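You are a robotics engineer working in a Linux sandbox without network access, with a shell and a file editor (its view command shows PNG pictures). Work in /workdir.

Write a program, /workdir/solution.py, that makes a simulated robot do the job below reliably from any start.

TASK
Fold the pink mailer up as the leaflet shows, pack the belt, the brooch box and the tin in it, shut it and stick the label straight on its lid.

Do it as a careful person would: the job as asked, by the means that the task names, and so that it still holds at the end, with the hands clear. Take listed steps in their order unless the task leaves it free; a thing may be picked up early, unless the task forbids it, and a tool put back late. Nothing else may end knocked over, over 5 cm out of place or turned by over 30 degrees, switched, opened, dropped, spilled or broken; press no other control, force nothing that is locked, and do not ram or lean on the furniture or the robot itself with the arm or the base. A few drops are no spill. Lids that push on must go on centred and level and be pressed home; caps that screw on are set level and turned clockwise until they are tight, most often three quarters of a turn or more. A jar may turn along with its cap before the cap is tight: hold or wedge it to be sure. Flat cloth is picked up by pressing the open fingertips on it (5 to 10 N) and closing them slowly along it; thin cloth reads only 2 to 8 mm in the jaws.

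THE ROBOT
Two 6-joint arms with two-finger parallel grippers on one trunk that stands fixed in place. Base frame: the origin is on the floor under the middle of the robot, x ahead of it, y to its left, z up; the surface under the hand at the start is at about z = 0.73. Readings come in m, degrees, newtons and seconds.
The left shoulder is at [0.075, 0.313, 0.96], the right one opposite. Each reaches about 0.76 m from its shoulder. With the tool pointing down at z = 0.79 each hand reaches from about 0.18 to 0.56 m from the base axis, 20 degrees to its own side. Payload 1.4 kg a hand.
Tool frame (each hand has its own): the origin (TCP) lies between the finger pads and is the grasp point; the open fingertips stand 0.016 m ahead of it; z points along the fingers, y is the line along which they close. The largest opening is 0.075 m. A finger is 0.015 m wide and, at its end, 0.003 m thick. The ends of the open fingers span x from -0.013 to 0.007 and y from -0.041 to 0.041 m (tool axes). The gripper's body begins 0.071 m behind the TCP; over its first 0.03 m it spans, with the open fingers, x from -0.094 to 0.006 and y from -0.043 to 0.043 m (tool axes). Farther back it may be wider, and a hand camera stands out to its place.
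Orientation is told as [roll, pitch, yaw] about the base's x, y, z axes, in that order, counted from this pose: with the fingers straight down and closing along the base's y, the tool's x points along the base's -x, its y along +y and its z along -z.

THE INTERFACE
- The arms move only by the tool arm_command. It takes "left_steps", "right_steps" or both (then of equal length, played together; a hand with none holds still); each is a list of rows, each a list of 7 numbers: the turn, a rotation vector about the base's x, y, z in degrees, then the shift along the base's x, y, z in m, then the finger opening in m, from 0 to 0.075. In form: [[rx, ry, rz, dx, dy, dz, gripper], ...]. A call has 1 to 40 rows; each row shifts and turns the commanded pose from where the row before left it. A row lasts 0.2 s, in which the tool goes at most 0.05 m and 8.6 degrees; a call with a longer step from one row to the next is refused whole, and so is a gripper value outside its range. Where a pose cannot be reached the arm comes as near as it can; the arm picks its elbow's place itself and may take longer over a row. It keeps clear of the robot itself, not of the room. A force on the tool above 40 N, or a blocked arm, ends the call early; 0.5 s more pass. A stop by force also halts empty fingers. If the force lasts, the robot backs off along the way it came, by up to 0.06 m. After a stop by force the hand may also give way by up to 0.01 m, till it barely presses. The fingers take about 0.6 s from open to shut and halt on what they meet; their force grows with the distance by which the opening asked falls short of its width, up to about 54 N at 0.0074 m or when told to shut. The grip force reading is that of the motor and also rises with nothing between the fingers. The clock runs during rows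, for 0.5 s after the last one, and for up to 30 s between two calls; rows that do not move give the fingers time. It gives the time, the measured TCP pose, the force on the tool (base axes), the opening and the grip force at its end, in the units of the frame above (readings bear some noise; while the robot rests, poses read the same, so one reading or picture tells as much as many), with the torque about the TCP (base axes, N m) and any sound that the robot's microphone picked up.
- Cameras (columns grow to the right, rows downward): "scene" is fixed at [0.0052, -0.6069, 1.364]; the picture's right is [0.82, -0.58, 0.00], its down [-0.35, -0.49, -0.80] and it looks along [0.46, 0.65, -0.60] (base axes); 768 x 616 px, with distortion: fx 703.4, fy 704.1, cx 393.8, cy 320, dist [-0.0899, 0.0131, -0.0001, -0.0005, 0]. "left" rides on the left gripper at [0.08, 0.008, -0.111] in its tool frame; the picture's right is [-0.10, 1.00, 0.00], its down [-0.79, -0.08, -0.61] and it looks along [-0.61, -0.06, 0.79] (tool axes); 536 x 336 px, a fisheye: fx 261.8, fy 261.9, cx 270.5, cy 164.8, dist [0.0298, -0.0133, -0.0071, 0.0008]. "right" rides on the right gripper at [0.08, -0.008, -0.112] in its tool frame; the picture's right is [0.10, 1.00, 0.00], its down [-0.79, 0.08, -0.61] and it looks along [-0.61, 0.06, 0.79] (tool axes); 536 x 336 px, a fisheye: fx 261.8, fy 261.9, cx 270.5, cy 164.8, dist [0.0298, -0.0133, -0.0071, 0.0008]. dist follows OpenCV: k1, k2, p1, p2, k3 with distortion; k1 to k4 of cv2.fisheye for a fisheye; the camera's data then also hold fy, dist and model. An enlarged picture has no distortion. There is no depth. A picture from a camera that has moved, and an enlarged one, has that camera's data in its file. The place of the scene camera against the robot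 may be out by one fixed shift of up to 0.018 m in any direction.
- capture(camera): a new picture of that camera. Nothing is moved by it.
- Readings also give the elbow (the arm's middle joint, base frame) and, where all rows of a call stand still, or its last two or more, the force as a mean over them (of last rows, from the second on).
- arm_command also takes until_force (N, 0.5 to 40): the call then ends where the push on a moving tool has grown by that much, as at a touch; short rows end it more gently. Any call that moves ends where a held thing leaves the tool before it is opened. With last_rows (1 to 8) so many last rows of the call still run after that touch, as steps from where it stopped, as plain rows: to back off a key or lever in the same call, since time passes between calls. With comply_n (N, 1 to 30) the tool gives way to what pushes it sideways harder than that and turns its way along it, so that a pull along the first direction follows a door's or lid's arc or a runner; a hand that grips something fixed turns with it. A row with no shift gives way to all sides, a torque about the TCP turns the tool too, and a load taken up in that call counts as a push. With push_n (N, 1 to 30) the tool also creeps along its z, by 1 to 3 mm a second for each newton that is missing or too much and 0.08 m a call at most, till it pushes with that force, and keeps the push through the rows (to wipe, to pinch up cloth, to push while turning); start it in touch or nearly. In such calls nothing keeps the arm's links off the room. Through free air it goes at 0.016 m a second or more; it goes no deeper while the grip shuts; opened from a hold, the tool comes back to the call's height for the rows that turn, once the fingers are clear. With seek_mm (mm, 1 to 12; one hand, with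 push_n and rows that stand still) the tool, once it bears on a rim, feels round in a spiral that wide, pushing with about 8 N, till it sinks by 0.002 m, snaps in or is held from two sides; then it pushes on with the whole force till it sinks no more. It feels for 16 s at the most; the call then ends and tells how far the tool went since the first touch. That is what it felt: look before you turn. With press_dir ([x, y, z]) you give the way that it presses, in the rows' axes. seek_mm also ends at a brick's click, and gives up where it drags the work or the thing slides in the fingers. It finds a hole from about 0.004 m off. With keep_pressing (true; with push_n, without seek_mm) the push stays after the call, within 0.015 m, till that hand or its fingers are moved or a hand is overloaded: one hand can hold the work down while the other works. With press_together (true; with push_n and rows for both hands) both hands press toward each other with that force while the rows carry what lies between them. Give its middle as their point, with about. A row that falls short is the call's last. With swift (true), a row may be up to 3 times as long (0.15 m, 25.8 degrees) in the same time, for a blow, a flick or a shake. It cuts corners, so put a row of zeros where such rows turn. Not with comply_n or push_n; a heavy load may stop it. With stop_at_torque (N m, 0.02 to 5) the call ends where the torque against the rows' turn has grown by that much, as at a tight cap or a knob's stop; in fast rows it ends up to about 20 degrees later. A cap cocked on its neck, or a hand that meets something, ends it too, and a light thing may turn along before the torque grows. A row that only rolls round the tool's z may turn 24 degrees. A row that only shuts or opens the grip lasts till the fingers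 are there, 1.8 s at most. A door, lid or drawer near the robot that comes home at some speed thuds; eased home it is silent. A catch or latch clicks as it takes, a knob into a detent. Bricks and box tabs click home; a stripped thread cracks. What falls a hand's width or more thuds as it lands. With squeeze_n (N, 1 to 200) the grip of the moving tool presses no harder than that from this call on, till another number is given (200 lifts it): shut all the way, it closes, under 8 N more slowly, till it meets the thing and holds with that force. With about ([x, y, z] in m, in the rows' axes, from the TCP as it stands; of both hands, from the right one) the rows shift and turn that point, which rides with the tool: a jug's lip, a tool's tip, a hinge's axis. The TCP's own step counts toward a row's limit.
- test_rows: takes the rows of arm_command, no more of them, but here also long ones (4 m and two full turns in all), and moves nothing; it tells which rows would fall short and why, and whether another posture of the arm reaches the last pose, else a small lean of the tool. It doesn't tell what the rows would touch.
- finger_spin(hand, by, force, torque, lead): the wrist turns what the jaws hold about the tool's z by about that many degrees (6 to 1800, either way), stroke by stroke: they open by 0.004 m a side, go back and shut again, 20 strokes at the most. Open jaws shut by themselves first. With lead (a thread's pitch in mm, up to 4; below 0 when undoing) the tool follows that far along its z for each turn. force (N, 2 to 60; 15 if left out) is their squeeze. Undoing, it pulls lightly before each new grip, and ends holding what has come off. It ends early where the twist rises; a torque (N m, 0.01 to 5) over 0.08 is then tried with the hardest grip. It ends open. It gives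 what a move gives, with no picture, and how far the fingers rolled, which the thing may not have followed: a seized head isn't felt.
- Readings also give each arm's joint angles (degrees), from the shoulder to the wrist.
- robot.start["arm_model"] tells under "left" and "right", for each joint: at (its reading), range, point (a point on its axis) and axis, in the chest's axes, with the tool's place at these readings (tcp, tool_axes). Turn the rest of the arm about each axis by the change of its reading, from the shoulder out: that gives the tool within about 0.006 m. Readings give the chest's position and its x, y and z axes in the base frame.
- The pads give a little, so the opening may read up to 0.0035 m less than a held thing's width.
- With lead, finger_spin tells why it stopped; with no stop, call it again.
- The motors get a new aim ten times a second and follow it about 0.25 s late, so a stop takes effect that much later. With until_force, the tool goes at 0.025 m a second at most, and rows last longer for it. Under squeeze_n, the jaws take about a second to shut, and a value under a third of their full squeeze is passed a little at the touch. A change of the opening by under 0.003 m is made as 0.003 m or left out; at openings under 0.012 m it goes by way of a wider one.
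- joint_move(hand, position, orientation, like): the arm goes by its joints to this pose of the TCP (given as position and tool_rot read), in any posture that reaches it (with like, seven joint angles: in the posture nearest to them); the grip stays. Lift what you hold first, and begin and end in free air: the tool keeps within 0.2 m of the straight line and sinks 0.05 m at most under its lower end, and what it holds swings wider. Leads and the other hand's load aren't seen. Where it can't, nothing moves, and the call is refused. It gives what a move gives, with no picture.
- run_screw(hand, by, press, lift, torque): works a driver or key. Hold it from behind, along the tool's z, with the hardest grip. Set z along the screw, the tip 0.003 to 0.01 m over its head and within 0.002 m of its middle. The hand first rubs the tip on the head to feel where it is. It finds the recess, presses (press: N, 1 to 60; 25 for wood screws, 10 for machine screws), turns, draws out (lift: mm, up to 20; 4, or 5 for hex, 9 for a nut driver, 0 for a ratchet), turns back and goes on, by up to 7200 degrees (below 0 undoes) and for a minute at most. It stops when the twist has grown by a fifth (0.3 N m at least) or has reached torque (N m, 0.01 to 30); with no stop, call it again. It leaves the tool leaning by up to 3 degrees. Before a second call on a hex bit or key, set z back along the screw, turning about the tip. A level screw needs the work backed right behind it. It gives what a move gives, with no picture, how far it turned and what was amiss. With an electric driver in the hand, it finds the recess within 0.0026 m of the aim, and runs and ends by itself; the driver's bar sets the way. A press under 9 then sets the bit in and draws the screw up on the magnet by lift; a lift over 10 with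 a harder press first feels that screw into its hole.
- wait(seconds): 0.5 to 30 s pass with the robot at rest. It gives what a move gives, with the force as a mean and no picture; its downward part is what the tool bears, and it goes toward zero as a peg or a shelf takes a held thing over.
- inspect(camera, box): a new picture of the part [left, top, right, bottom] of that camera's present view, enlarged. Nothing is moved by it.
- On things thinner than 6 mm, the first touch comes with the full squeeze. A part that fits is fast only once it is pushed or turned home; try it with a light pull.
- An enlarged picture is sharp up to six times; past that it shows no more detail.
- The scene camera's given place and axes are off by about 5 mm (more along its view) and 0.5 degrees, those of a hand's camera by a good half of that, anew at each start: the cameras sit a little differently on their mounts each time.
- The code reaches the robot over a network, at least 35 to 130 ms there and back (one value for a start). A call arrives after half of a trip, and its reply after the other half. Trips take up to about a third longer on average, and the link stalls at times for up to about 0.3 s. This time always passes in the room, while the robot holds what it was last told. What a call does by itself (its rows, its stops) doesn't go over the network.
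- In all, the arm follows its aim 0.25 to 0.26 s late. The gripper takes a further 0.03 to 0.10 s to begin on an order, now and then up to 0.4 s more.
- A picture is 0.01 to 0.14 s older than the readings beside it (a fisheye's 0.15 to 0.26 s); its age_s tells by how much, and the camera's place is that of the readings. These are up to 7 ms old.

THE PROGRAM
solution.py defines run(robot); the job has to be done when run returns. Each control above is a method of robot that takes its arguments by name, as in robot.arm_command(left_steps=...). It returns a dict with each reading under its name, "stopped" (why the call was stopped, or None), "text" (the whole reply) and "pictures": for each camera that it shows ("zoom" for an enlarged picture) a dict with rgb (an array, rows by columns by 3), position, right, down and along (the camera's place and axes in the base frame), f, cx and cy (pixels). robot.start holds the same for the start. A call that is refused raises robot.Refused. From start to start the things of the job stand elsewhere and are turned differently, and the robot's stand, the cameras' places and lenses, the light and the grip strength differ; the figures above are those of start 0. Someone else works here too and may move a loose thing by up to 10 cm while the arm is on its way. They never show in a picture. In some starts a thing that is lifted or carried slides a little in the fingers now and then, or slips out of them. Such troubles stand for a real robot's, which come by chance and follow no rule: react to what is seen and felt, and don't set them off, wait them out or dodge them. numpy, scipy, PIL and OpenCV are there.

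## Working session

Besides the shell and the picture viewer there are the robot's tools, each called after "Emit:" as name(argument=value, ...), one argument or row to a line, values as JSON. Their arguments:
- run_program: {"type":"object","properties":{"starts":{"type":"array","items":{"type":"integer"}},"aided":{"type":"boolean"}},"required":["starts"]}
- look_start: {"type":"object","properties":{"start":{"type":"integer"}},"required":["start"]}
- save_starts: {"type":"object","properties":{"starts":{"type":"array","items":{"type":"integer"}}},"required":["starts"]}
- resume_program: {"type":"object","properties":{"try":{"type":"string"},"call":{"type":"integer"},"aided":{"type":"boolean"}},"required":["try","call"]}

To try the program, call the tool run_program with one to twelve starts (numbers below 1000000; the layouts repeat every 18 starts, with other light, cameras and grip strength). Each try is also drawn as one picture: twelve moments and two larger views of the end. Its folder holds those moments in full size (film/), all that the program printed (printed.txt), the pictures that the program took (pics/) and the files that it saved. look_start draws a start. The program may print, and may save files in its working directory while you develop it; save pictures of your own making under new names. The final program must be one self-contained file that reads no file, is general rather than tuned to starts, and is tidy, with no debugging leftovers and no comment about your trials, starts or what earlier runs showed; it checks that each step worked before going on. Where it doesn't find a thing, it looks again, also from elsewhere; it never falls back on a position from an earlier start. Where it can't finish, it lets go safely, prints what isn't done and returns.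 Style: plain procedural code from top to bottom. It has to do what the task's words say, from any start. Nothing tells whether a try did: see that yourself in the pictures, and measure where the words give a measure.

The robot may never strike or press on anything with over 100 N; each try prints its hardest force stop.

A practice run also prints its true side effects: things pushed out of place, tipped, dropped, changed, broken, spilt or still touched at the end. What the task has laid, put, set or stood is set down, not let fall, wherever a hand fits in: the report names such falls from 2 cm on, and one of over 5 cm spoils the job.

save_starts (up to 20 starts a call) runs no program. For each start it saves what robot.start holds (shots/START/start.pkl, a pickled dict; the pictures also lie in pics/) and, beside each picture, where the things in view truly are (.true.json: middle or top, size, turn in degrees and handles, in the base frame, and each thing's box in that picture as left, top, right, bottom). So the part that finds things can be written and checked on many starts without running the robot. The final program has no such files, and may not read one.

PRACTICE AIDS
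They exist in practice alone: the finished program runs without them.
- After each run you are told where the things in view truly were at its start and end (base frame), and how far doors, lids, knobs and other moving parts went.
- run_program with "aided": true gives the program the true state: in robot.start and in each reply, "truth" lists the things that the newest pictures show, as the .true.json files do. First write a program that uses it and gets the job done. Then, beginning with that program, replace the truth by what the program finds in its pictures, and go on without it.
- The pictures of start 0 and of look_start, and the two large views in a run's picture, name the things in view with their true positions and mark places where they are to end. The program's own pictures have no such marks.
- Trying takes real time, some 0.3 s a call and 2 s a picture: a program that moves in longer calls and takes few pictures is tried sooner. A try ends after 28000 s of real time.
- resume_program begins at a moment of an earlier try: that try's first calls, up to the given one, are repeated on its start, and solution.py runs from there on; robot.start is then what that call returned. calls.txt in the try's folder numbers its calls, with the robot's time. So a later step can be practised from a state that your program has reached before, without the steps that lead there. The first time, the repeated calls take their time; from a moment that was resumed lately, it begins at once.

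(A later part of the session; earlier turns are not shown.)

```bash
cd /workdir && cat src/80_pack.py
```

```text
# ---------------------------------------------------------------- packing

# Each thing's width, the tilt at which the hand clears the lid and the front wall, where it is set down, and its side.
GOODS = {"belt": dict(width=52, tilt=46, spot=(-21, 24), side=-1),
         "brooch box": dict(width=50, tilt=46, spot=(20, 24), side=1),
         "tin": dict(width=46, tilt=21, spot=(-1, -20), side=0)}
GRIP_HEIGHT = 6.0


def is_packed(name):
    """The belt and the brooch box lie in the back corners, and the tin before them, clear of the lid's flaps."""
    here, inside = THINGS[name]["foot"], on_mailer(0, 0, CARD)
    look_for(name, "left", [here, inside, (here + inside) / 2, THINGS["tray"]["foot"], here + (60, 90, 0), here - (60, 90, 0)])
    (x, y, _), side = in_mailer(THINGS[name]["foot"]), GOODS[name]["side"]
    return is_inside(THINGS[name]["foot"]) and (side * x > 33 and y > 14 if side else abs(x) < 14 and -28 < y < -11)


def grip_pose(foot, tilt, heading, gap):
    ahead = along_mailer(cos(heading), sin(heading), 0)
    return pose(foot + GRIP_HEIGHT * UP + tilt / 12 * ahead, slanted(tilt, heading), gap)


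def grips(name, foot, tilts, yaw=None, rooms=(20,)):
    """Ways down onto a thing, with some room in the jaws: onto a box by two of its faces, onto the others from any side."""
    square = name == "brooch box" and yaw is not None
    headings = yaw - MAILER["yaw"] + np.arange(0, 360, 90) if square else np.arange(0, 360, 10)
    for room, tilt in product((12,) if is_inside(foot) else rooms, tilts):
        for heading in sorted(headings, key=lambda a: abs(wrap(a - 90))):
            way = grip_pose(foot, tilt, heading, GOODS[name]["width"] + room)
            yield [shifted(way, 55 * UP), shifted(way, 20 * UP), way]


def put_work():
    puts = [grip_pose(on_mailer(*goods["spot"], CARD), goods["tilt"], 90, goods["width"]) for goods in GOODS.values()]
    return work("left", [puts + [shifted(puts[0], 85 * UP)]])


def halfway_place(name, tilt):
    """A free place on the table where a thing can be set down as it is held, and taken again as it has to be."""
    around = outline_points()
    places = plane_grid(STATE["table edge"] + np.arange(60, 400, 30), np.arange(60, 480, 30), MAILER["place"][2]).reshape(-1, 3)
    for foot in sorted(places, key=lambda place: np.linalg.norm(place[:2] - (430, 240))):
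        if min(box_gaps(foot, ROOM.values()), np.linalg.norm(around - foot, axis=1).min() - 30) > 55:
            cost, path = least_crowded("left", grips(name, foot, [tilt]))
            if cost < 40:
                return path[-1]
    raise Failed(f"there is no free place for the {name}")


def pick(name, path):
    """Go down onto a thing, making sure on the way that it is still there, and lift it."""
    hand = "left"
    enter(hand, path)
    settle(hand)
    was, across = THINGS[name], path[0]["R"][:, 1]
    if not is_inside(was["foot"]):
        view = take(hand)
        keep("thing", [view])  #dev
        if not spot(name, [view], was["foot"], 24) or np.linalg.norm(THINGS[name]["foot"] - was["foot"]) > 20:
            raise Failed(f"the {name} is not where it was")
    path = [shifted(way, (THINGS[name]["foot"] - was["foot"]) @ across * across) for way in path]
    ARM[hand]["way_out"] = path[::-1]
    move({hand: path[1]}, speed=12)
    settle(hand)
    move({hand: path[2]}, speed=4, rest=0)
    move({hand: shifted(path[2], gap=GOODS[name]["width"], shut=0)}, rest=5, squeeze_n=20)
    snap(hand); show(hand, f"grip {read_gap(hand):.1f}")  #dev
    if not -9 < read_gap(hand) - GOODS[name]["width"] < 3:
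        raise Failed(f"the {name} was not gripped squarely")
    move({hand: shifted(path[0], gap=read_gap(hand), shut=0)}, speed=10, rest=0)
    ARM[hand]["way_out"] = []
    return path[2]


def above(way):
    """Places over a pose in the mailer, away from the lid."""
    return [shifted(way, along_mailer(0, -height * 0.15 * (in_mailer(way["p"])[1] > 0), height)) for height in (24, 55, 85)]


def put(name, down):
    """Carry what the left hand holds to a pose, set it down and let go."""
    hand, width = "left", read_gap("left")
    down = dict(down, gap=width, shut=0)
    travel(hand, above(down)[-1], bulk=24)
    settle(hand)
    snap(hand); show(hand, f"over {read_gap(hand):.1f}")  #dev
    if read_gap(hand) < width - 12:
        raise Failed(f"the {name} slipped out of the fingers")
    free = pose(down["p"], down["R"], width + 7)
    ARM[hand]["way_out"] = [free, *above(free)]
    move({hand: [*above(down)[::-1], shifted(down, 8 * UP)]}, speed=8, rest=0)
    move({hand: shifted(down, -1 * UP, force=-2 * UP)}, speed=2, push=1)
    snap(hand); show(hand, "down"); things()  #dev
    move({hand: [free, free, above(free)[0]]}, speed=6, rest=0, squeeze_n=200)
    release(hand)
    THINGS[name] = dict(THINGS[name], foot=on_ground(down["p"] - down["R"][:, 2] * (5, 5, 0)))


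def push_aside(name):
    """The open hand does not fit beside a side wall, so a thing is pushed there with the shut fingers."""
    goods, (x, y, _) = GOODS[name], in_mailer(THINGS[name]["foot"])
    behind, end, back = (grip_pose(on_mailer(*point, CARD + 1), goods["tilt"], 90, 0) for point in
                         ((x - goods["side"] * (goods["width"] / 2 + 7), min(y, 24)), (17 * goods["side"], 24), (10 * goods["side"], 24)))
    enter("left", [*above(behind)[::-1], behind])
    settle("left")
    move({"left": [*above(behind)[::-1], behind]}, speed=8, rest=0)
    ARM["left"]["way_out"] = [back, *above(back)]
    move({"left": [end, end, back]}, speed=4, rest=0)
    snap("left"); things()  #dev
    release("left")


def carry_in(name):
    """A thing that cannot be taken at about the tilt at which it goes into the mailer is first moved to a handier place."""
    goods, thing = GOODS[name], THINGS[name]
    cost, path = least_crowded("left", grips(name, thing["foot"], goods["tilt"] + vec(0, -4, 4, -8, 8, -12), thing["yaw"]))
    note("room", "left", cost)  #dev
    if cost < 450:
        down = grip_pose(on_mailer(*goods["spot"], CARD), goods["tilt"], 90, 0)
    else:
        path = roomiest("left", grips(name, thing["foot"], range(0, 53, 4), thing["yaw"], (20, 12)))
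        down = halfway_place(name, np.degrees(np.arccos(-path[0]["R"][2, 2])))
    taken, width = pick(name, path), read_gap("left")
    try:
        put(name, down)
    except Failed:
        if read_gap("left") > width - 12 and not ARM["left"]["way_out"]:
            put(name, taken)
        raise


def pack(name):
    def can_be_pushed():
        x, y, _ = in_mailer(THINGS[name]["foot"])
        return is_inside(THINGS[name]["foot"]) and GOODS[name]["side"] * x > 0 and y > 8

    if make_room([put_work()], 200):
        return
    STATE["at work on"] = ("tray", *GOODS)
    ROOM.pop(name, None)
    if not can_be_pushed():
        carry_in(name)
    if can_be_pushed():
        push_aside(name)


# ---------------------------------------------------------------- the lid

def lid_work():
    """Paths by which the right hand takes the upright lid by its edge, over its flat wing and clear of the tuck flap."""
    across, up, _ = panel_axes("lid")

    def path(pitch, y, flip):
        way = pose(on_mailer(*on_panel("lid", 63, y)), tool(-cos(pitch) * across - sin(pitch) * up, flip * up), 36)
        return [shifted(way, -82 * way["R"][:, 2]), shifted(way, -40 * way["R"][:, 2]), way]

    return work("right", [path(pitch, y, flip) for pitch, y in ((22, 146), (30, 145), (38, 143), (46, 150)) for flip in (1, -1)],
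                shapes=[folded({"tuck": angle}, ("lid", "right lid wing")) for angle in (fold("tuck"), 60, 120)])


def tuck_pinches(slants):
    """Paths by which the left hand takes the tuck flap by its faces."""
    across, along, face = panel_axes("tuck")
    for slant, flip in product(slants, (1, -1)):
        z = -SIDE["left"] * sin(slant) * across - cos(slant) * along
        way = pose(on_mailer(*on_panel("tuck", SIDE["left"] * 35, 240)), tool(z, flip * cross(z, face)), 34)
        yield [shifted(way, -62 * way["R"][:, 2]), way]


def break_tuck_crease():
    """This crease is too stiff for a finger's push, so the left hand pinches the flap and turns with it."""
    start, hinge = fold("tuck"), on_mailer(*on_panel("tuck", 0, 218.5))

    def turned(way, angle):
        return swung(way, hinge, along_mailer(angle - start, 0, 0))

    paths = ([*path, turned(path[1], 70), turned(path[0], 37)] for path in tuck_pinches((25, 35, 15, 45)))
    path = roomiest("left", paths, [folded(without=("tuck",))])[:2]
    pinch("left", path)
    grip, ARM["left"]["holding"] = ARM["left"]["aim"], False
    move({"left": [turned(grip, angle) for angle in np.linspace(start, 70, 6)]}, spin=3, rest=5)
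    closeup(); show("left", f"tuck turned {read_gap('left'):.1f}")  #dev
    move({"left": [turned(grip, angle) for angle in (55, 37)]}, spin=5, rest=0)
    MAILER["folds"]["tuck"] = 37.0
    release("left", [turned(way, 37) for way in path[::-1]])


def tuck_is_folded():
    return fold("tuck") > 52


def wing_is_folded(hand):
    return fold(hand + " lid wing") > 86.5


def fold_wing(hand):
    """A wing is bent far over, so that it springs back to just beyond square."""
    name = hand + " lid wing"
    fold_flap(hand, name, (77.5 * SIDE[hand], 168), 165 if fold(name) < 70 else 170, (2.45, 1.2))


def fold_tuck_and_left_wing():
    """The tuck flap is left short of square, so that its spring will hold the lid shut."""
    if make_room([lid_work(), shut_work()]):
        return
    pinch("right", best_path(lid_work()))
    bear("right", 10)
    look("lid")
    if not tuck_is_folded():
        break_tuck_crease()
        fold_flap("left", "tuck", (-30, 218.5), 122, (3, 3))
        look("lid", "tuck")
    if tuck_is_folded() and not wing_is_folded("left"):
        fold_wing("left")


def fold_right_wing():
    """The left hand keeps the lid upright by the folded tuck flap."""
    if make_room([lid_work(), shut_work()]):
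        return
    pinch("left", roomiest("left", tuck_pinches((45, 35, 55, 25, 65)), [folded(without=("tuck",))]))
    bear("left", 5, on_mailer(*on_panel("lid", -20, 218.5)))
    look("lid")
    fold_wing("right")


def shut_path(start, tuck, swing, flip, first_tilt):
    """One finger bends the tuck flap in, the other leads the lid down behind it and presses it home."""
    hinge = on_panel("lid", 0, 115)

    def ray(angle):
        return vec(0, -sin(angle), cos(angle))

    def way(behind, tilt, gap, force, drive):
        R = tool(cos(swing) * ray(180 + tilt) - sin(swing) * X_AXIS, flip * X_AXIS)
        middle = on_mailer(*(behind + gap / 2 * ray(90 + tilt)))
        return dict(pose(middle, R, gap, along_mailer(0, *force)), drive=along_mailer(*drive))

    def both(lid, tuck, force=(0, 0), drive=(0, 0, 0), wider=0.0, rise=0.0):
        corner, tilt = hinge + 103.5 * ray(lid), np.interp(lid, (0, 60), (first_tilt, 30))
        ahead = corner + 37 * ray(lid + tuck) + CARD / 2 * ray(lid + tuck - 90)
        line, back = ray(90 + tilt), ray(lid - 90)
        gap = wider + (CARD / 2 - (ahead - corner) @ back) / (-line @ back)
        return way(ahead - gap * line + rise * UP, tilt, gap, force, drive)

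    def bending(tuck, wider):
        """A push toward the lid's crease bends the tuck flap and leaves the lid as it is."""
        inward = -unit(103.5 * ray(start) + 37 * ray(start + tuck))
        return both(start, tuck, (0.3, -4.5) if start < 15 else 1.5 * inward[1:], inward, wider)

    def leading(lid):
        force = (-np.interp(lid, (15, 40), (2, 0)) * (start < 15), np.interp(lid, (15, 45), (-4.5, -2.5)) if start < 15 else -1)
        return both(lid, np.interp(lid, (0, 60), (122, 114)), force, ray(lid + 90))

    def one(lid, tilt, gap, force=3.5):
        return way(hinge + 72 * ray(lid) + CARD / 2 * ray(lid - 90), tilt, gap, (0, -force), ray(lid + 90))

    return [both(start, tuck, wider=10, rise=35), both(start, tuck, wider=10, rise=6), both(start, tuck, wider=8),
            bending(90, 6), bending(105, 5), bending(122, 0),
            *(leading(lid) for lid in (10, 20, 30, 40, 50, 58, 64, 69) if lid > start + 3),
            one(71, 15, 44), one(74, 0, 50), one(76, 0, 62), one(82, 0, 62), one(90, 0, 62), one(90, 0, 62, 9)]


def lid_is_shut():
    return fold("lid") + fold("back wall") > 174


def shut_work(start=0.0, tuck=68.0):
    return work("right", [shut_path(start, tuck, swing, flip, tilt) for tilt in (-14, -6) for swing in (0, 15, 30) for flip in (1, -1)])


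def keep_up(hand, path, most=4.0):
    """Follow waypoints, and push the harder along the way that each one drives, the more the hand lags."""
    extra = 0.0
    for way in path:
        for _ in range(3):
            move({hand: shifted(way, force=way["force"] + extra * way["drive"])}, speed=7, push=2)
            lag = (way["p"] - true_pose(hand)[0]) @ way["drive"]
            closeup(); show(hand, f"lid {read_gap(hand):.1f} lag {lag:.1f} extra {extra:.1f}")  #dev
            last, extra = extra, float(np.clip(extra + 0.6 * lag / softness(hand, way["drive"]), 0, most))
            if lag < 4 or last == most:
                break
        if lag > 18:
            raise Failed("the lid does not go down")


def shut_lid():
    """The left fingers stand on the table where the mailer would slide to: before it, or behind it if the lid is half down."""
    start = np.clip(fold("lid") - 3, 0, 55)
    if start < 15 and make_room([shut_work(), label_work()]):
        return
    path = best_path(shut_work(start, fold("tuck")))
    side = -1 if start < 15 else 1
    entry, stops = along_mailer(0, 20 * side, 22), [(x, 61.5 * side, 0) for x in (-25, -40, -55, -70)]
    stop = holding_pose("left", stops, path[-2::-2], [{"lid": 45, "tuck": 120}], 10, (0,), entry, 60)
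    if stop:
        press_on("left", stop, 10, entry)
    enter("right", path)
    move({"right": path[1]}, speed=8)
    settle("right")
    move({"right": path[2]}, speed=7, rest=0)
    keep_up("right", path[3:-1])
    release("left")
    go_home("left")
    move({"right": path[-1]}, push=2)
    closeup(); show("right", "lid end")  #dev
    release("right", [slack(path[-1]), slack(path[-1], 150)])
    MAILER["folds"].update({"lid": 90.0, "tuck": 90.0})


# ---------------------------------------------------------------- the label

LABEL_SPOT, LID_TOP = 23.0, 62.5
LABEL_FREE = 60.0       # how much of the label hangs from the fingertips
SHUT = dict.fromkeys(("lid", "tuck", "left lid wing", "right lid wing"), 90.0)


def label_is_on():
    x, y, z = in_mailer(THINGS["label"]["foot"])
    return abs(x - LABEL_SPOT) < 25 and abs(y) < 16 and abs(z - LID_TOP) < 8


def label_axes(yaw, pitch, swing, flip):
    """Tool axes with the jaws' plane sloping down along a label."""
    T = turn(yaw * UP) @ turn(-pitch * X_AXIS)
    z = T @ vec(-sin(swing), cos(swing), 0)
    return axes(z, flip * cross(z, T[:, 2]))


def label_pick(swing, flip):
    """(cost, path) onto the label's free end; the flatter the fingers lie, the less they bend it."""
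    label = THINGS["label"]
    T, choices = turn(label["yaw"] * UP), []
    for pitch in (32, 40, 48, 56):
        way = pose(label["foot"] + T @ vec(0, 38 - LABEL_FREE, 3), label_axes(label["yaw"], pitch, swing, flip), 26 + (pitch - 32) / 2)
        path = [shifted(way, T @ vec(0, -35, -4)), shifted(way, -4 * UP), way, shifted(way, 62 * UP, gap=0.0)]
        choices.append((least_crowded("right", [path], [folded(SHUT)], [])[0] + 0.6 * (pitch - 32) ** 2 + 0.04 * swing ** 2, path))
    return min(choices, key=lambda choice: choice[0])


def label_work():
    """Paths that take the label, bring its far end and then all of it down on the lid, and back out from under it."""
    paths, costs = [], []
    furnish()
    STATE["at work on"] = ("feeder",)
    ROOM.pop("label", None)
    takings = {(swing, flip): label_pick(swing, flip) for swing in (0, 15, -15, 30, -30, 45, -45) for flip in (1, -1)}
    STATE["at work on"] = ()
    furnish()
    for (swing, flip), (cost, taking) in takings.items():
        for pitch in (32, 40, 48, 56) if np.isfinite(cost) else ():
            R = label_axes(MAILER["yaw"], pitch, swing, flip)
            path = [pose(on_mailer(LABEL_SPOT - 1, 36 - (LABEL_FREE - 1) * cos(a), LID_TOP + (LABEL_FREE - 1) * sin(a)), R) for a in np.linspace(pitch + 4, 8, 5)]
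            paths.append(path + [shifted(path[-1], along_mailer(0, -30, 3), gap=10.0, taking=taking)])
            costs.append(cost + 0.4 * (pitch - 32) ** 2)
    if not paths:
        raise Failed("the label is out of reach")
    return work("right", paths, shapes=[folded(SHUT)], tolls=np.array(costs) - min(costs))


def stick_label():
    look_for("label", "right", [THINGS["feeder"]["foot"]] * 2)
    THINGS["feeder"] = THINGS["label"]
    job = label_work()
    place, yaw, _ = find_place([[job]], toll=400)
    if not is_here(place, yaw):
        return drag(place, yaw, (62, 45), LID_TOP)
    *lay, out = best_path(job)
    ready, under, grip, lifted = out["taking"]
    STATE["at work on"] = ("feeder", "label")
    enter("right", [ready, under, grip])
    settle("right")
    snap("right")  #dev
    move({"right": [under, grip]}, speed=5)
    settle("right")
    move({"right": shifted(grip, gap=0.0)}, rest=4, squeeze_n=200)
    snap("right"); lab("shut")  #dev
    ARM["right"]["way_out"] = []
    move({"right": lifted}, speed=3)
    snap("right"); lab("lifted")  #dev
    left_behind = locate("label", [take("right")], THINGS["label"]["foot"], 7)
    note("left behind", *left_behind.values())  #dev
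    if left_behind["clearness"] > 0.7:
        raise Failed("the label stayed on its feeder")
    del ROOM["label"]
    travel("right", shifted(lay[0], 25 * UP), bulk=10)
    settle("right")
    snap("right"); closeup(130); lab("over")  #dev
    move({"right": lay}, speed=3)
    free = shifted(lay[-1], 3 * UP, gap=10.0)
    away = [shifted(out, along_mailer(*step)) for step in ((0, -8, 30), (70, -8, 55), (140, 0, 80))]
    hold("left", [(LABEL_SPOT, 22, LID_TOP)], [free, out, *away], [], 6, (24, 0))
    move({"right": free}, rest=3)
    move({"right": out}, speed=2, rest=0)
    move({"right": away}, rest=0)
    go_home("right")
    first = ARM["left"]["aim"]
    for y in (8, -6, -20, -32, 33):
        way, last = shifted(first, along_mailer(0, y - 22, 0)), ARM["left"]["aim"]
        move({"left": [slack(last), slack(last, 7), slack(way, 7)]}, speed=6, rest=0)
        ARM["left"]["way_out"] = [slack(way), slack(way, 8), slack(way, 25)]
        land("left", way)
    release("left")
    closeup(130); lab("end")  #dev
    look_for("label", "left", [on_mailer(LABEL_SPOT, 0, LID_TOP)] * 2)
```

```bash
cd /workdir && cat src/44_fit.py
```

```text
# ---------------------------------------------------------------- fitting the folded mailer to pictures

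def family(name, without=()):
    """A panel and those that hang on it."""
    return [name] + [kin for child, panel in PANELS.items() if panel["parent"] == name and child not in without
                     for kin in family(child, without)]


def rims(mailer, names):
    """Points round some panels, the directions along and out of their rims, and the panels' normals."""
    frames, parts = panel_frames(mailer), []
    for name in names:
        (R, t), rim = frames[name], PANELS[name]["rim"]
        parts.append([rim[:, :2] @ R[:, :2].T + t, rim[:, 2:] @ R[:, :2].T, rim[:, :1:-1] * (1, -1) @ R[:, :2].T, R[:, 2] + 0 * rim[:, :1]])
    return np.concatenate(parts, 1)


def near_face(view, rim):
    """A rim's points on the face that the camera sees, and how squarely it sees it."""
    facing = dot(unit(view["eye"] - rim[0]), rim[3])
    return rim[0] + np.sign(facing) * CARD / 2 * rim[3], np.abs(facing[..., 0])


def rim_scores(view, rim, width, shifts=0.0):
    """1 where a rim has card within it and another tone outside, -1 far from any card, 0 where it is hidden."""
    points, facing = near_face(view, rim)
    across, pixels = edge_pixels(view, points, rim[1], rim[2])[1], project(view, points + shifts)
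    inner, outer = (sample(view["tones"], pixels + k * width * across) for k in (-1, 1))
    card = np.clip((pinkness(inner) - 0.025) / 0.04, 0, 1)
    contrast = ((inner - outer)[..., :3] ** 2).sum(-1) + 6 * np.maximum(pinkness(inner - outer), 0) ** 2
    weight = np.minimum(facing / 0.25, 1) * (1 - inner[..., 3]) * (1 - outer[..., 3])
    return weight * card * contrast / (contrast + 0.04) - np.clip((sample(view["off card"], pixels) - width - 2) / 4, 0, 1)


def on_show(view, frames, rim):
    return first_hit(frames, view["eye"], (rim[0] - rim[2]).reshape(-1, 3)).reshape(rim.shape[1:-1]) > 0.975


def on_skyline(view, frames, rim):
    return np.isinf(first_hit(frames, view["eye"], rim[0] + 4 * rim[2]))


def fit_place(views, mailer, width, reach, without=(), count=1):
    """The best places within so many steps of the width, as mailers."""
    steps = np.arange(-reach, reach + 1) * width
    spins, shifts = steps[np.abs(steps) < 100] / 2, plane_grid(steps, steps, 0).reshape(-1, 1, 3)
    rim, scores = rims(mailer, family("base", without))[:, ::1 + int(width / 4)], np.zeros((len(spins), len(shifts)))
    for view in views:
        shown = rim[:, on_show(view, panel_frames(mailer), rim)]
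        shown[0] -= mailer["place"]
        for score, spin in zip(scores, spins if shown.size else ()):
            turned = shown @ turn(spin * UP).T
            turned[0] += mailer["place"]
            score += rim_scores(view, turned, width, shifts).sum(1)
    best = []
    for i, k in zip(*np.unravel_index(np.argsort(-scores, axis=None), scores.shape)):
        place = mailer["place"] + shifts[k, 0]
        if all(np.linalg.norm(place - found["place"]) > 3 * width for found in best):
            best.append(dict(mailer, place=place, yaw=mailer["yaw"] + spins[i]))
        if len(best) == count:
            break
    return best


def refolded(mailer, angles):
    """The mailer with some folds changed. A wall's narrow top bends as much as its inner wall does."""
    tops = {name.replace("inner wall", "wall top"): angle for name, angle in angles.items()}
    return dict(mailer, folds={name: float(angle) for name, angle in {**mailer["folds"], **angles, **tops}.items()})


def covered(view, mailer, names):
    """The pixels that some panels cover, at half the picture's size."""
    mask, frames = np.zeros(view["off card"][::2, ::2].shape, np.uint8), panel_frames(mailer)
    for R, t, rim in ((*frames[name], PANELS[name]["rim"]) for name in names if "wall top" not in name):
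        cv2.fillPoly(mask, [np.round(project(view, rim[:, :2] @ R[:, :2].T + t) / 2).astype(np.int32)], 1)
    return mask


def off_table(view):
    """The pixels that look past the table's edge, where the floor may have the card's colour."""
    edge, mask = STATE["table edge"], np.zeros_like(view["off card"])
    corners = edge_samples([[(edge, -900), (edge, 900), (edge - 700, 900), (edge - 700, -900), (edge, -900)]], 15)[:, :2]
    return cv2.fillPoly(mask, [project(view, np.c_[corners, 0 * corners[:, 0] + MAILER["place"][2]]).astype(np.int32)], 1)


def fit_fold(views, mailer, name, without):
    """The fold at which a panel's rim shows best, and at which it accounts for card that no other panel does."""
    held = any(ARM[hand]["way_out"] for hand in HANDS)
    most = 121 if name != "lid" else fold(name) + 15 if held else 184 - mailer["folds"].get("back wall", 0)
    angles, panels = np.arange(-6, min(most, 121), 3.0), family(name, without)
    choices = [refolded(mailer, {name: angle}) for angle in angles]
    rim = np.stack([rims(choice, panels) for choice in choices], 1)
    rest = {kin: frame for kin, frame in panel_frames(mailer).items() if kin not in family(name)}
    others, total = rims(mailer, rest), -np.minimum(np.abs(angles - fold(name)), 30) / 5
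    for view in views:
        taken = np.zeros_like(view["off card"])
        for pixel in project(view, others[0, on_show(view, rest, others)]):
            cv2.circle(taken, tuple(map(round, pixel)), 4, 1, -1)
        scores = rim_scores(view, rim, 3.5)
        worth = on_show(view, rest, rim) * (1 - 0.7 * sample(taken, project(view, rim[0])))
        gains = np.minimum(0.5 - np.minimum(view["off card"] / 3, 1.5), 0.5 - view["off table"] / 2)
        gains = gains * (1 - view["behind arms"]) * (1 - view["glare"])
        gains = gains[::2, ::2] * (1 - cv2.dilate(covered(view, mailer, rest), np.ones((3, 3))))
        total += np.where(scores > 0, worth * scores, scores).sum(1)
        total += [(gains * covered(view, choice, panels)).sum() / 15 for choice in choices]
    return choices[total.argmax()]


def polish(views, mailer, names):
    """Fit the place, the folds and the small errors of the cameras' poses to the edges. Gives the mailer and the mended views."""
    count = 3 + len(names)
    spread = np.r_[10, 10, 5, [8] * len(names), np.tile([1.5] * 3 + [0.35] * 3, len(views))]

    def changed(x):
        moved = dict(mailer, place=mailer["place"] + (x[0], x[1], 0), yaw=mailer["yaw"] + x[2])
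        return (refolded(moved, {name: mailer["folds"][name] + more for name, more in zip(names, x[3:])}),
                [dict(view, eye=view["eye"] + e[:3], axes=turn(e[3:]) @ view["axes"]) for view, e in zip(views, x[count:].reshape(-1, 6))])

    def misses(x):
        model, cameras = changed(x)
        rim = rims(model, PANELS)
        return np.concatenate([dot(project(view, near_face(view, rim[:, use])[0]) - found, across)[:, 0]
                               for view, (use, found, across) in zip(cameras, matches)])

    x = np.zeros(len(spread))
    for reach in (6, 5, 4, 3, 2.5):
        (model, cameras), matches = changed(x), []
        rim, frames = rims(model, PANELS), panel_frames(model)
        for view in cameras:
            points, facing = near_face(view, rim)
            pixels, across = edge_pixels(view, points, rim[1], rim[2])
            shift, drop = nearest_drop(view, pixels, across, reach)
            use = (on_show(view, frames, rim) & (on_skyline(view, frames, rim) | IS_CUT) & (facing > 0.2) & (drop > 3)
                   & (sample(view["behind arms"], pixels) < 0.1))
            matches.append((use, (pixels + shift[:, None] * across)[use], across[use]))
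        owner = np.repeat(np.arange(len(views)), [use.sum() for use, _, _ in matches])
        steps = np.vstack([np.eye(len(x))[:count], np.c_[np.zeros((6, count)), np.tile(np.eye(6), len(views))]])
        miss = misses(x)
        slope = np.array([(misses(x + 0.01 * step) - miss) / 0.01 for step in steps]).T
        slope = np.hstack([slope[:, :count], *(slope[:, count:] * (owner == k)[:, None] for k in range(len(views)))])
        step = np.zeros(len(x))
        for _ in range(5):
            weighted = slope / (1 + ((miss + slope @ step) / (reach / 4)) ** 2)[:, None] / 2
            step = -np.linalg.solve(weighted.T @ slope + np.diag(spread ** -2), weighted.T @ miss + x / spread ** 2)
        x = x + step
    return changed(x)


def clearness_of(views, mailer):
    """The share of the mailer's outline that has pink within it and none outside."""
    rim, frames, hits, count = rims(mailer, PANELS), panel_frames(mailer), 0, 10
    for view in views:
        shown = rim[:, on_skyline(view, frames, rim) & (near_face(view, rim)[1] > 0.2)]
        if shown.size:
            pixels, across = edge_pixels(view, near_face(view, shown)[0], shown[1], shown[2])
            inner, outer = (sample(view["tones"], pixels + k * across) for k in (-4, 4))
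            unsure = sample(view["glare"], pixels - 4 * across) + sample(view["off table"], pixels + 4 * across)
            seen = inner[:, 3] + outer[:, 3] + unsure == 0
            hits, count = hits + (seen & (pinkness(inner - outer) > 0.03)).sum(), count + seen.sum()
    return hits / count


def fit_near(views, mailer, names, doubtful):
    """(mailer, how clearly it shows) from a guess at its place, which is found without the doubtful panels."""
    for _ in range(3):
        guess = mailer
        for width, reach in ((6, 3), (3, 2)):
            mailer, = fit_place(views, dict(mailer, folds=MAILER["folds"]), width, reach, doubtful)
        for name in names:
            mailer = fit_fold(views, mailer, name, names)
        mailer, mended = polish(views, mailer, names)
        if np.linalg.norm(mailer["place"] - guess["place"]) + 2 * abs(mailer["yaw"] - guess["yaw"]) < 15:
            break
    return mailer, clearness_of(mended, mailer)


def fit_mailer(views, names):
    """Find where the mailer lies and how far some panels are folded. Tells whether it was made out."""
    names = [name for name in PANELS if name in names and name not in STATE["locked"] and "wall top" not in name]
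    views = [{**view, "off table": off_table(view)} for view in views]
    fits = [fit_near(views, dict(MAILER), names, names)]
    if fits[0][1] < 0.8:
        fits.append(fit_near(views, dict(MAILER), names, ()))
    if max(clearness for _, clearness in fits) < 0.68:
        fits += [fit_near(views, guess, names, names) for guess in fit_place(views, dict(MAILER), 11, 12, names, 5)]
    mailer, clearness = max(fits, key=lambda fit: fit[1])
    report(views, names, mailer, clearness)  #dev
    if clearness > 0.5:
        MAILER.update(mailer)
    return clearness > 0.5
```

```bash
cd /workdir && grep -lE "slipped" runs/*/log.txt | head; grep -hE "^[0-9]+ TROUBLE" runs/0[789]*/log.txt runs/1*/log.txt | sed -E 's/^[0-9]+ //' | cut -c1-70 | sort | uniq -c | sort -rn | head -30; echo; grep -E "held thing" runs/095*/log.txt runs/102*/log.txt | cut -c1-140 | head -30; awk '$1>=1235 && $1<=1340' runs/102_start90/log.txt | cut -c1-130
```

```text
runs/023_start16/log.txt
runs/025_start16/log.txt
runs/026_start13/log.txt
runs/083_start56/log.txt
     27 TROUBLE the left side's tabs did not click
     24 TROUBLE there is no room for the left hand to work
     14 TROUBLE the right hand did not get hold of the card
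     13 TROUBLE the arms cannot make a move: right hand would fall short: row 
     12 TROUBLE the right side's tabs did not click
     12 TROUBLE the arms cannot make a move: left hand would fall short: row 2
      7 TROUBLE the left back ear is not in
      7 TROUBLE the brooch box is not where it was
      7 TROUBLE the arms cannot make a move: left hand would fall short: row 1
      7 TROUBLE an arm was stopped: stopped in row 14 (left hand): the arm was
      6 TROUBLE there is no room to take hold of the front wall
      6 TROUBLE a flap does not give way to the left hand
      4 TROUBLE the left hand did not get hold of the card
      4 TROUBLE the left hand did not get hold of its side wall
      4 TROUBLE the arms cannot make a move: left hand would fall short: row 6
      4 TROUBLE the arms cannot make a move: left hand would fall short: row 3
      3 TROUBLE the tin is not where it was
      2 TROUBLE there is no place where the hands have room
      2 TROUBLE the belt is not where it was
      2 TROUBLE test
      2 TROUBLE something is in the right hand's way
      2 TROUBLE an arm was stopped: stopped in row 5 (left hand): the arm was 
      2 TROUBLE an arm was stopped: stopped in row 4 (left hand): the arm was 
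      2 TROUBLE an arm was stopped: stopped in row 17 (left hand): the arm was
      2 TROUBLE a place is out of the right arm's reach
      1 TROUBLE there is no room for the left hand to hold the mailer
      1 TROUBLE the tin was not gripped squarely
      1 TROUBLE the belt slipped out of the fingers
      1 TROUBLE the arms cannot make a move: left hand would fall short: row 4
      1 TROUBLE an arm was stopped: stopped in row 9 (left hand): the force on

runs/095_start72/log.txt:1569 STOP stopped in row 4 (right hand): the held thing left the tool; the comma
runs/095_start78/log.txt:1529 STOP stopped in row 4 (right hand): the held thing left the tool; the comma
runs/102_start82/log.txt:942 STOP stopped in row 3 (left hand): the held thing left the tool; the comman
runs/102_start88/log.txt:1582 STOP stopped in row 4 (right hand): the held thing left the tool; the comma
1237 spot brooch box 1 [394.2 -35.3 733.9] 0.8 0.6 off [-0.2  0.7] 0
1240 spot tin 1 [485.1 362.8 736.9] 0.0 0.6 off [-5.4  1.8] -23
1240 place 1.0 [367.4   1.8 730.9] -90.6 0
1240 room left 0.0
1250 settle left 3 [2.9 1.1 1.2]
1251 spot tin 1 [481.7 361.8 736.9] 0.0 0.4 off [-8.7  0.8] -23
1261 settle left 3 [ 0.8 -0.4  0.6]
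1266 grip 0.0 l aim [-361.2  115.6   12. ] is [-360.3  113.1    7. ] M[366  12 731] -88 t0 lbe=90 lfe=90 liw=91 llw=-1 low=90 lwt=
1266 TROUBLE the tin was not gripped squarely
1295 LOOK 6 c=0.95 moved -0.0,0.0,-0.0 l:-1 | err -1.6,-0.6,-0.0 | M[366  12 731] -88 t0 lfe=90 llw=-1 low=90 lwt=88 rfe=90 row=90
1295 saved
1298 spot tin 1 [513.5 293.2 736.9] 0.0 0.5 off [-4.  -0.4] -24
1298 place 1.0 [367.4   1.8 730.9] -90.6 0
1298 room left 0.0
1308 settle left 3 [-0.4 -1.3 -1.1]
1309 spot tin 1 [510.1 295.5 736.9] 0.0 0.4 off [-7.3  1.8] -24
1319 settle left 3 [-1.4  0.5 -1.4]
1324 grip 44.9 l aim [-295.3  144.6   12. ] is [-295.6  141.     7.4] M[366  12 731] -88 t0 bw=89 lbe=90 lfe=90 liw=91 llw=-1 low=
1336 settle left 3 [-0.   0.  -1.1]
1337 over 44.9 l aim [ -1.  -18.2  94. ] is [ -0.8 -18.1  95.1] M[366  12 731] -88 t0 bw=89 fw=89 lfe=90 liw=91 lwt=88 rfe=90 riw=
```

```bash
cd /workdir && L=$(grep -n "slipped" runs/083_start56/log.txt | head -1 | cut -d: -f1); sed -n "$((L-8)),$((L+22))p" runs/083_start56/log.txt | cut -c1-150; echo; awk '$1>=1560 && $1<=1600' runs/102_start88/log.txt | cut -c1-150; awk '$1>=925 && $1<=950' runs/102_start82/log.txt | cut -c1-150
```

```text
1118 room left 8.4
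1124 settle left 2 [-0.3  0.6 -0.5]
1125 spot belt 1 [433.8 240.7 730.4] 0.0 0.7 off [-4.5  3.1] 35
1135 settle left 3 [-0.9  1.5 -0.5]
1140 grip 51.0 l aim [-212.2  113.6    6. ] is [-209.1  116.2    4.4] M[373   7 731] -76 t0 bw=89 fw=89 lbe=90 lfe=90 liw=90 llw=-1 low=90 lwt=89 l=4
1142 STOP stopped in row 6 (left hand): the held thing left the tool; the comman
1152 settle left 2 [-0.5 -0.7  0.3]
1153 over 0.3 l aim [-21.   15.1  94. ] is [-21.6  15.8  93.7] M[373   7 731] -76 t0 bw=89 fw=89 lbe=90 lfe=90 liw=90 llw=-1 low=90 lwt=89 l=4 t=1
1153 TROUBLE the belt slipped out of the fingers
1180 LOOK 6 c=0.88 moved 0.1,0.0,0.0 l:3 | err -0.4,-0.2,-0.2 | M[373   7 731] -76 t0 lbe=90 lfe=90 liw=90 llw=-1 low=90 lwt=89 rfe=90
1180 saved
1183 spot belt 1 [428.7 239.8 730.4] 0.0 0.6 off [-6.6  1.2] 28
1183 place 20.3 [374.5   8.3 730.4] -76.6 0
1183 room left 8.4
1185 settle left 0 [ 0.6 -0.  -0.4]
1186 spot belt 1 [430.9 240.9 730.4] 0.0 0.7 off [-4.4  2.4] 28
1190 settle left 1 [-0.1 -0.1 -0.6]
1195 grip 51.0 l aim [-213.3  110.2    6. ] is [-213.   113.     6.2] M[373   7 731] -76 t0 bw=89 fw=89 lbe=90 lfe=90 liw=90 llw=-1 low=90 lwt=89 l=4
1209 settle left 3 [-0.   0.1 -0.8]
1210 over 50.4 l aim [-21.   15.1  94. ] is [-20.9  15.1  94.7] M[373   7 731] -76 t0 bw=89 fw=89 lbe=90 lfe=90 liw=90 llw=-1 low=90 lwt=89 l=4 t=1
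1215 down l aim [-21.   27.8   8. ] is [-21.5  28.8  12.8] M[373   7 731] -76 t0 bw=89 fw=89 lbe=90 lfe=90 liw=90 low=90 lwt=89 l=4 rbe=90 riw=92
1215 belt[-21.  27.  11.] -121 t0 brooch box[-439.  -35.   14.] -141 t0 tin[-364.   -6.   14.] -145 t0
1223 settle left 1 [-0.1  0.   0.4]
1228 belt[-46.  27.  11.] -121 t0 brooch box[-439.  -35.   14.] -141 t0 tin[-364.   -6.   14.] -145 t0
1255 LOOK 6 c=0.87 moved -0.4,0.3,0.0 l:3 | err -0.8,0.1,-0.2 | M[373   7 731] -76 t0 lbe=90 lfe=90 liw=90 llw=-1 low=90 lwt=89 rfe=90
1255 saved
1260 spot belt 1 [389.8  61.8 733.4] 0.0 0.3 off [-0.3  2.9] 31
1263 spot brooch box 1 [233.2 426.8 736.4] 39.0 0.8 off [-5.4 -0.1] 0
1263 place 19.5 [374.7   8.8 730.4] -76.6 0
1263 room left inf
1263 room left 110.9

1562 lid 34.3 lag -7.0 extra 0.0 r aim [ -0.   11.  134.5] is [  5.1   5.6 129. ] M[379 -34 731] -91 t0 fw=90 lbe=90 lfe=90 liw=91 llw=94 low=90 lwt=8
1565 lid 35.4 lag -3.9 extra 0.0 r aim [ -0.   -0.7 125.4] is [  4.6  -3.6 122.5] M[379 -34 731] -91 t0 fw=90 lbe=90 lfe=90 liw=91 llw=94 low=90 lwt=8
1568 lid 36.7 lag -0.4 extra 0.0 r aim [ -0.  -10.5 114.3] is [  4.2 -11.5 114.9] M[378 -34 731] -92 t0 fw=90 lbe=90 lfe=90 liw=91 llw=94 low=90 lwt=8
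1571 lid 38.4 lag 2.2 extra 0.0 r aim [ -0.  -18.  101.7] is [  2.6 -17.7 104.3] M[378 -34 731] -92 t0 fw=90 lbe=90 lfe=90 liw=91 llw=94 low=90 lwt=89
1574 lid 39.8 lag 1.9 extra 0.1 r aim [ -0.  -22.2  90.8] is [  1.3 -22.7  93.3] M[377 -34 731] -92 t0 fw=90 lfe=90 liw=91 llw=94 low=90 lwt=89 l=52 r
1577 lid 43.2 lag -2.2 extra 0.3 r aim [ -0.  -23.1  81.8] is [ -0.1 -27.   81.2] M[378 -34 731] -92 t0 fw=90 lfe=90 liw=91 llw=94 low=90 lwt=89 l=64 
1580 lid 46.6 lag -3.3 extra 0.1 r aim [ -0.  -22.2  74.1] is [  0.8 -27.9  72.8] M[380 -34 731] -92 t0 fw=90 lfe=90 liw=91 llw=94 low=90 lwt=89 l=72 
1582 STOP stopped in row 4 (right hand): the held thing left the tool; the comma
1585 lid 44.2 lag 0.5 extra 0.0 r aim [ -0.  -34.8  81.7] is [  0.5 -32.4  81.4] M[381 -34 731] -92 t0 fw=90 lfe=90 liw=91 llw=94 low=90 lwt=89 l=72 r
1588 lid 50.3 lag -3.1 extra 0.0 r aim [ -0.  -39.8  83.8] is [  1.4 -37.1  79.8] M[380 -35 731] -92 t0 fw=90 lfe=90 liw=91 llw=94 low=90 lwt=89 l=77 
1591 lid 61.5 lag -3.9 extra 0.0 r aim [ -0.  -46.5  81.4] is [  1.9 -44.6  76.9] M[377 -37 731] -92 t0 fw=90 lfe=90 liw=91 llw=94 low=90 lwt=89 l=80 
1594 lid 61.5 lag -3.4 extra 0.0 r aim [ -0.  -48.1  74. ] is [  1.8 -45.7  70.2] M[377 -37 731] -92 t0 fw=89 lfe=90 liw=91 llw=94 low=90 lwt=89 l=85 
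1597 lid 61.5 lag -0.4 extra 0.0 r aim [ -0. -49.  64.] is [  1.5 -45.8  63.6] M[377 -37 731] -92 t0 fw=89 lfe=90 liw=91 llw=92 low=90 lwt=89 l=91 rlw
925 rocked r aim [92.5 32.4 31. ] is [91.6 36.1 30.9] M[369  40 751] -90 t12 bw=87 rbe=90 rfe=90 row=12
931 opened 65.5 l aim [-81.5  15.   74.5] is [-76.3  15.9  76. ] M[363  33 732] -84 t0 bw=87 lbe=92 lfe=91 liw=13 low=90 lwt=45 rbe=97 rfe=90 row=1
936 rolled 28.3 l aim [-65.   32.   22.7] is [-58.9  42.   33.3] M[365  34 732] -85 t0 bw=87 lbe=91 lfe=92 liw=80 llw=-1 low=90 lwt=71 rbe=96 rfe=90 r
942 STOP stopped in row 3 (left hand): the held thing left the tool; the comman
948 squeezed 3 8.7  l aim [-84.5  32.   17. ] is [-81.6  34.7  17.5] M[366  37 732] -86 t0 bw=90 lbe=90 lfe=90 liw=111 low=90 lwt=69 rbe=94 rfe=90 row
```

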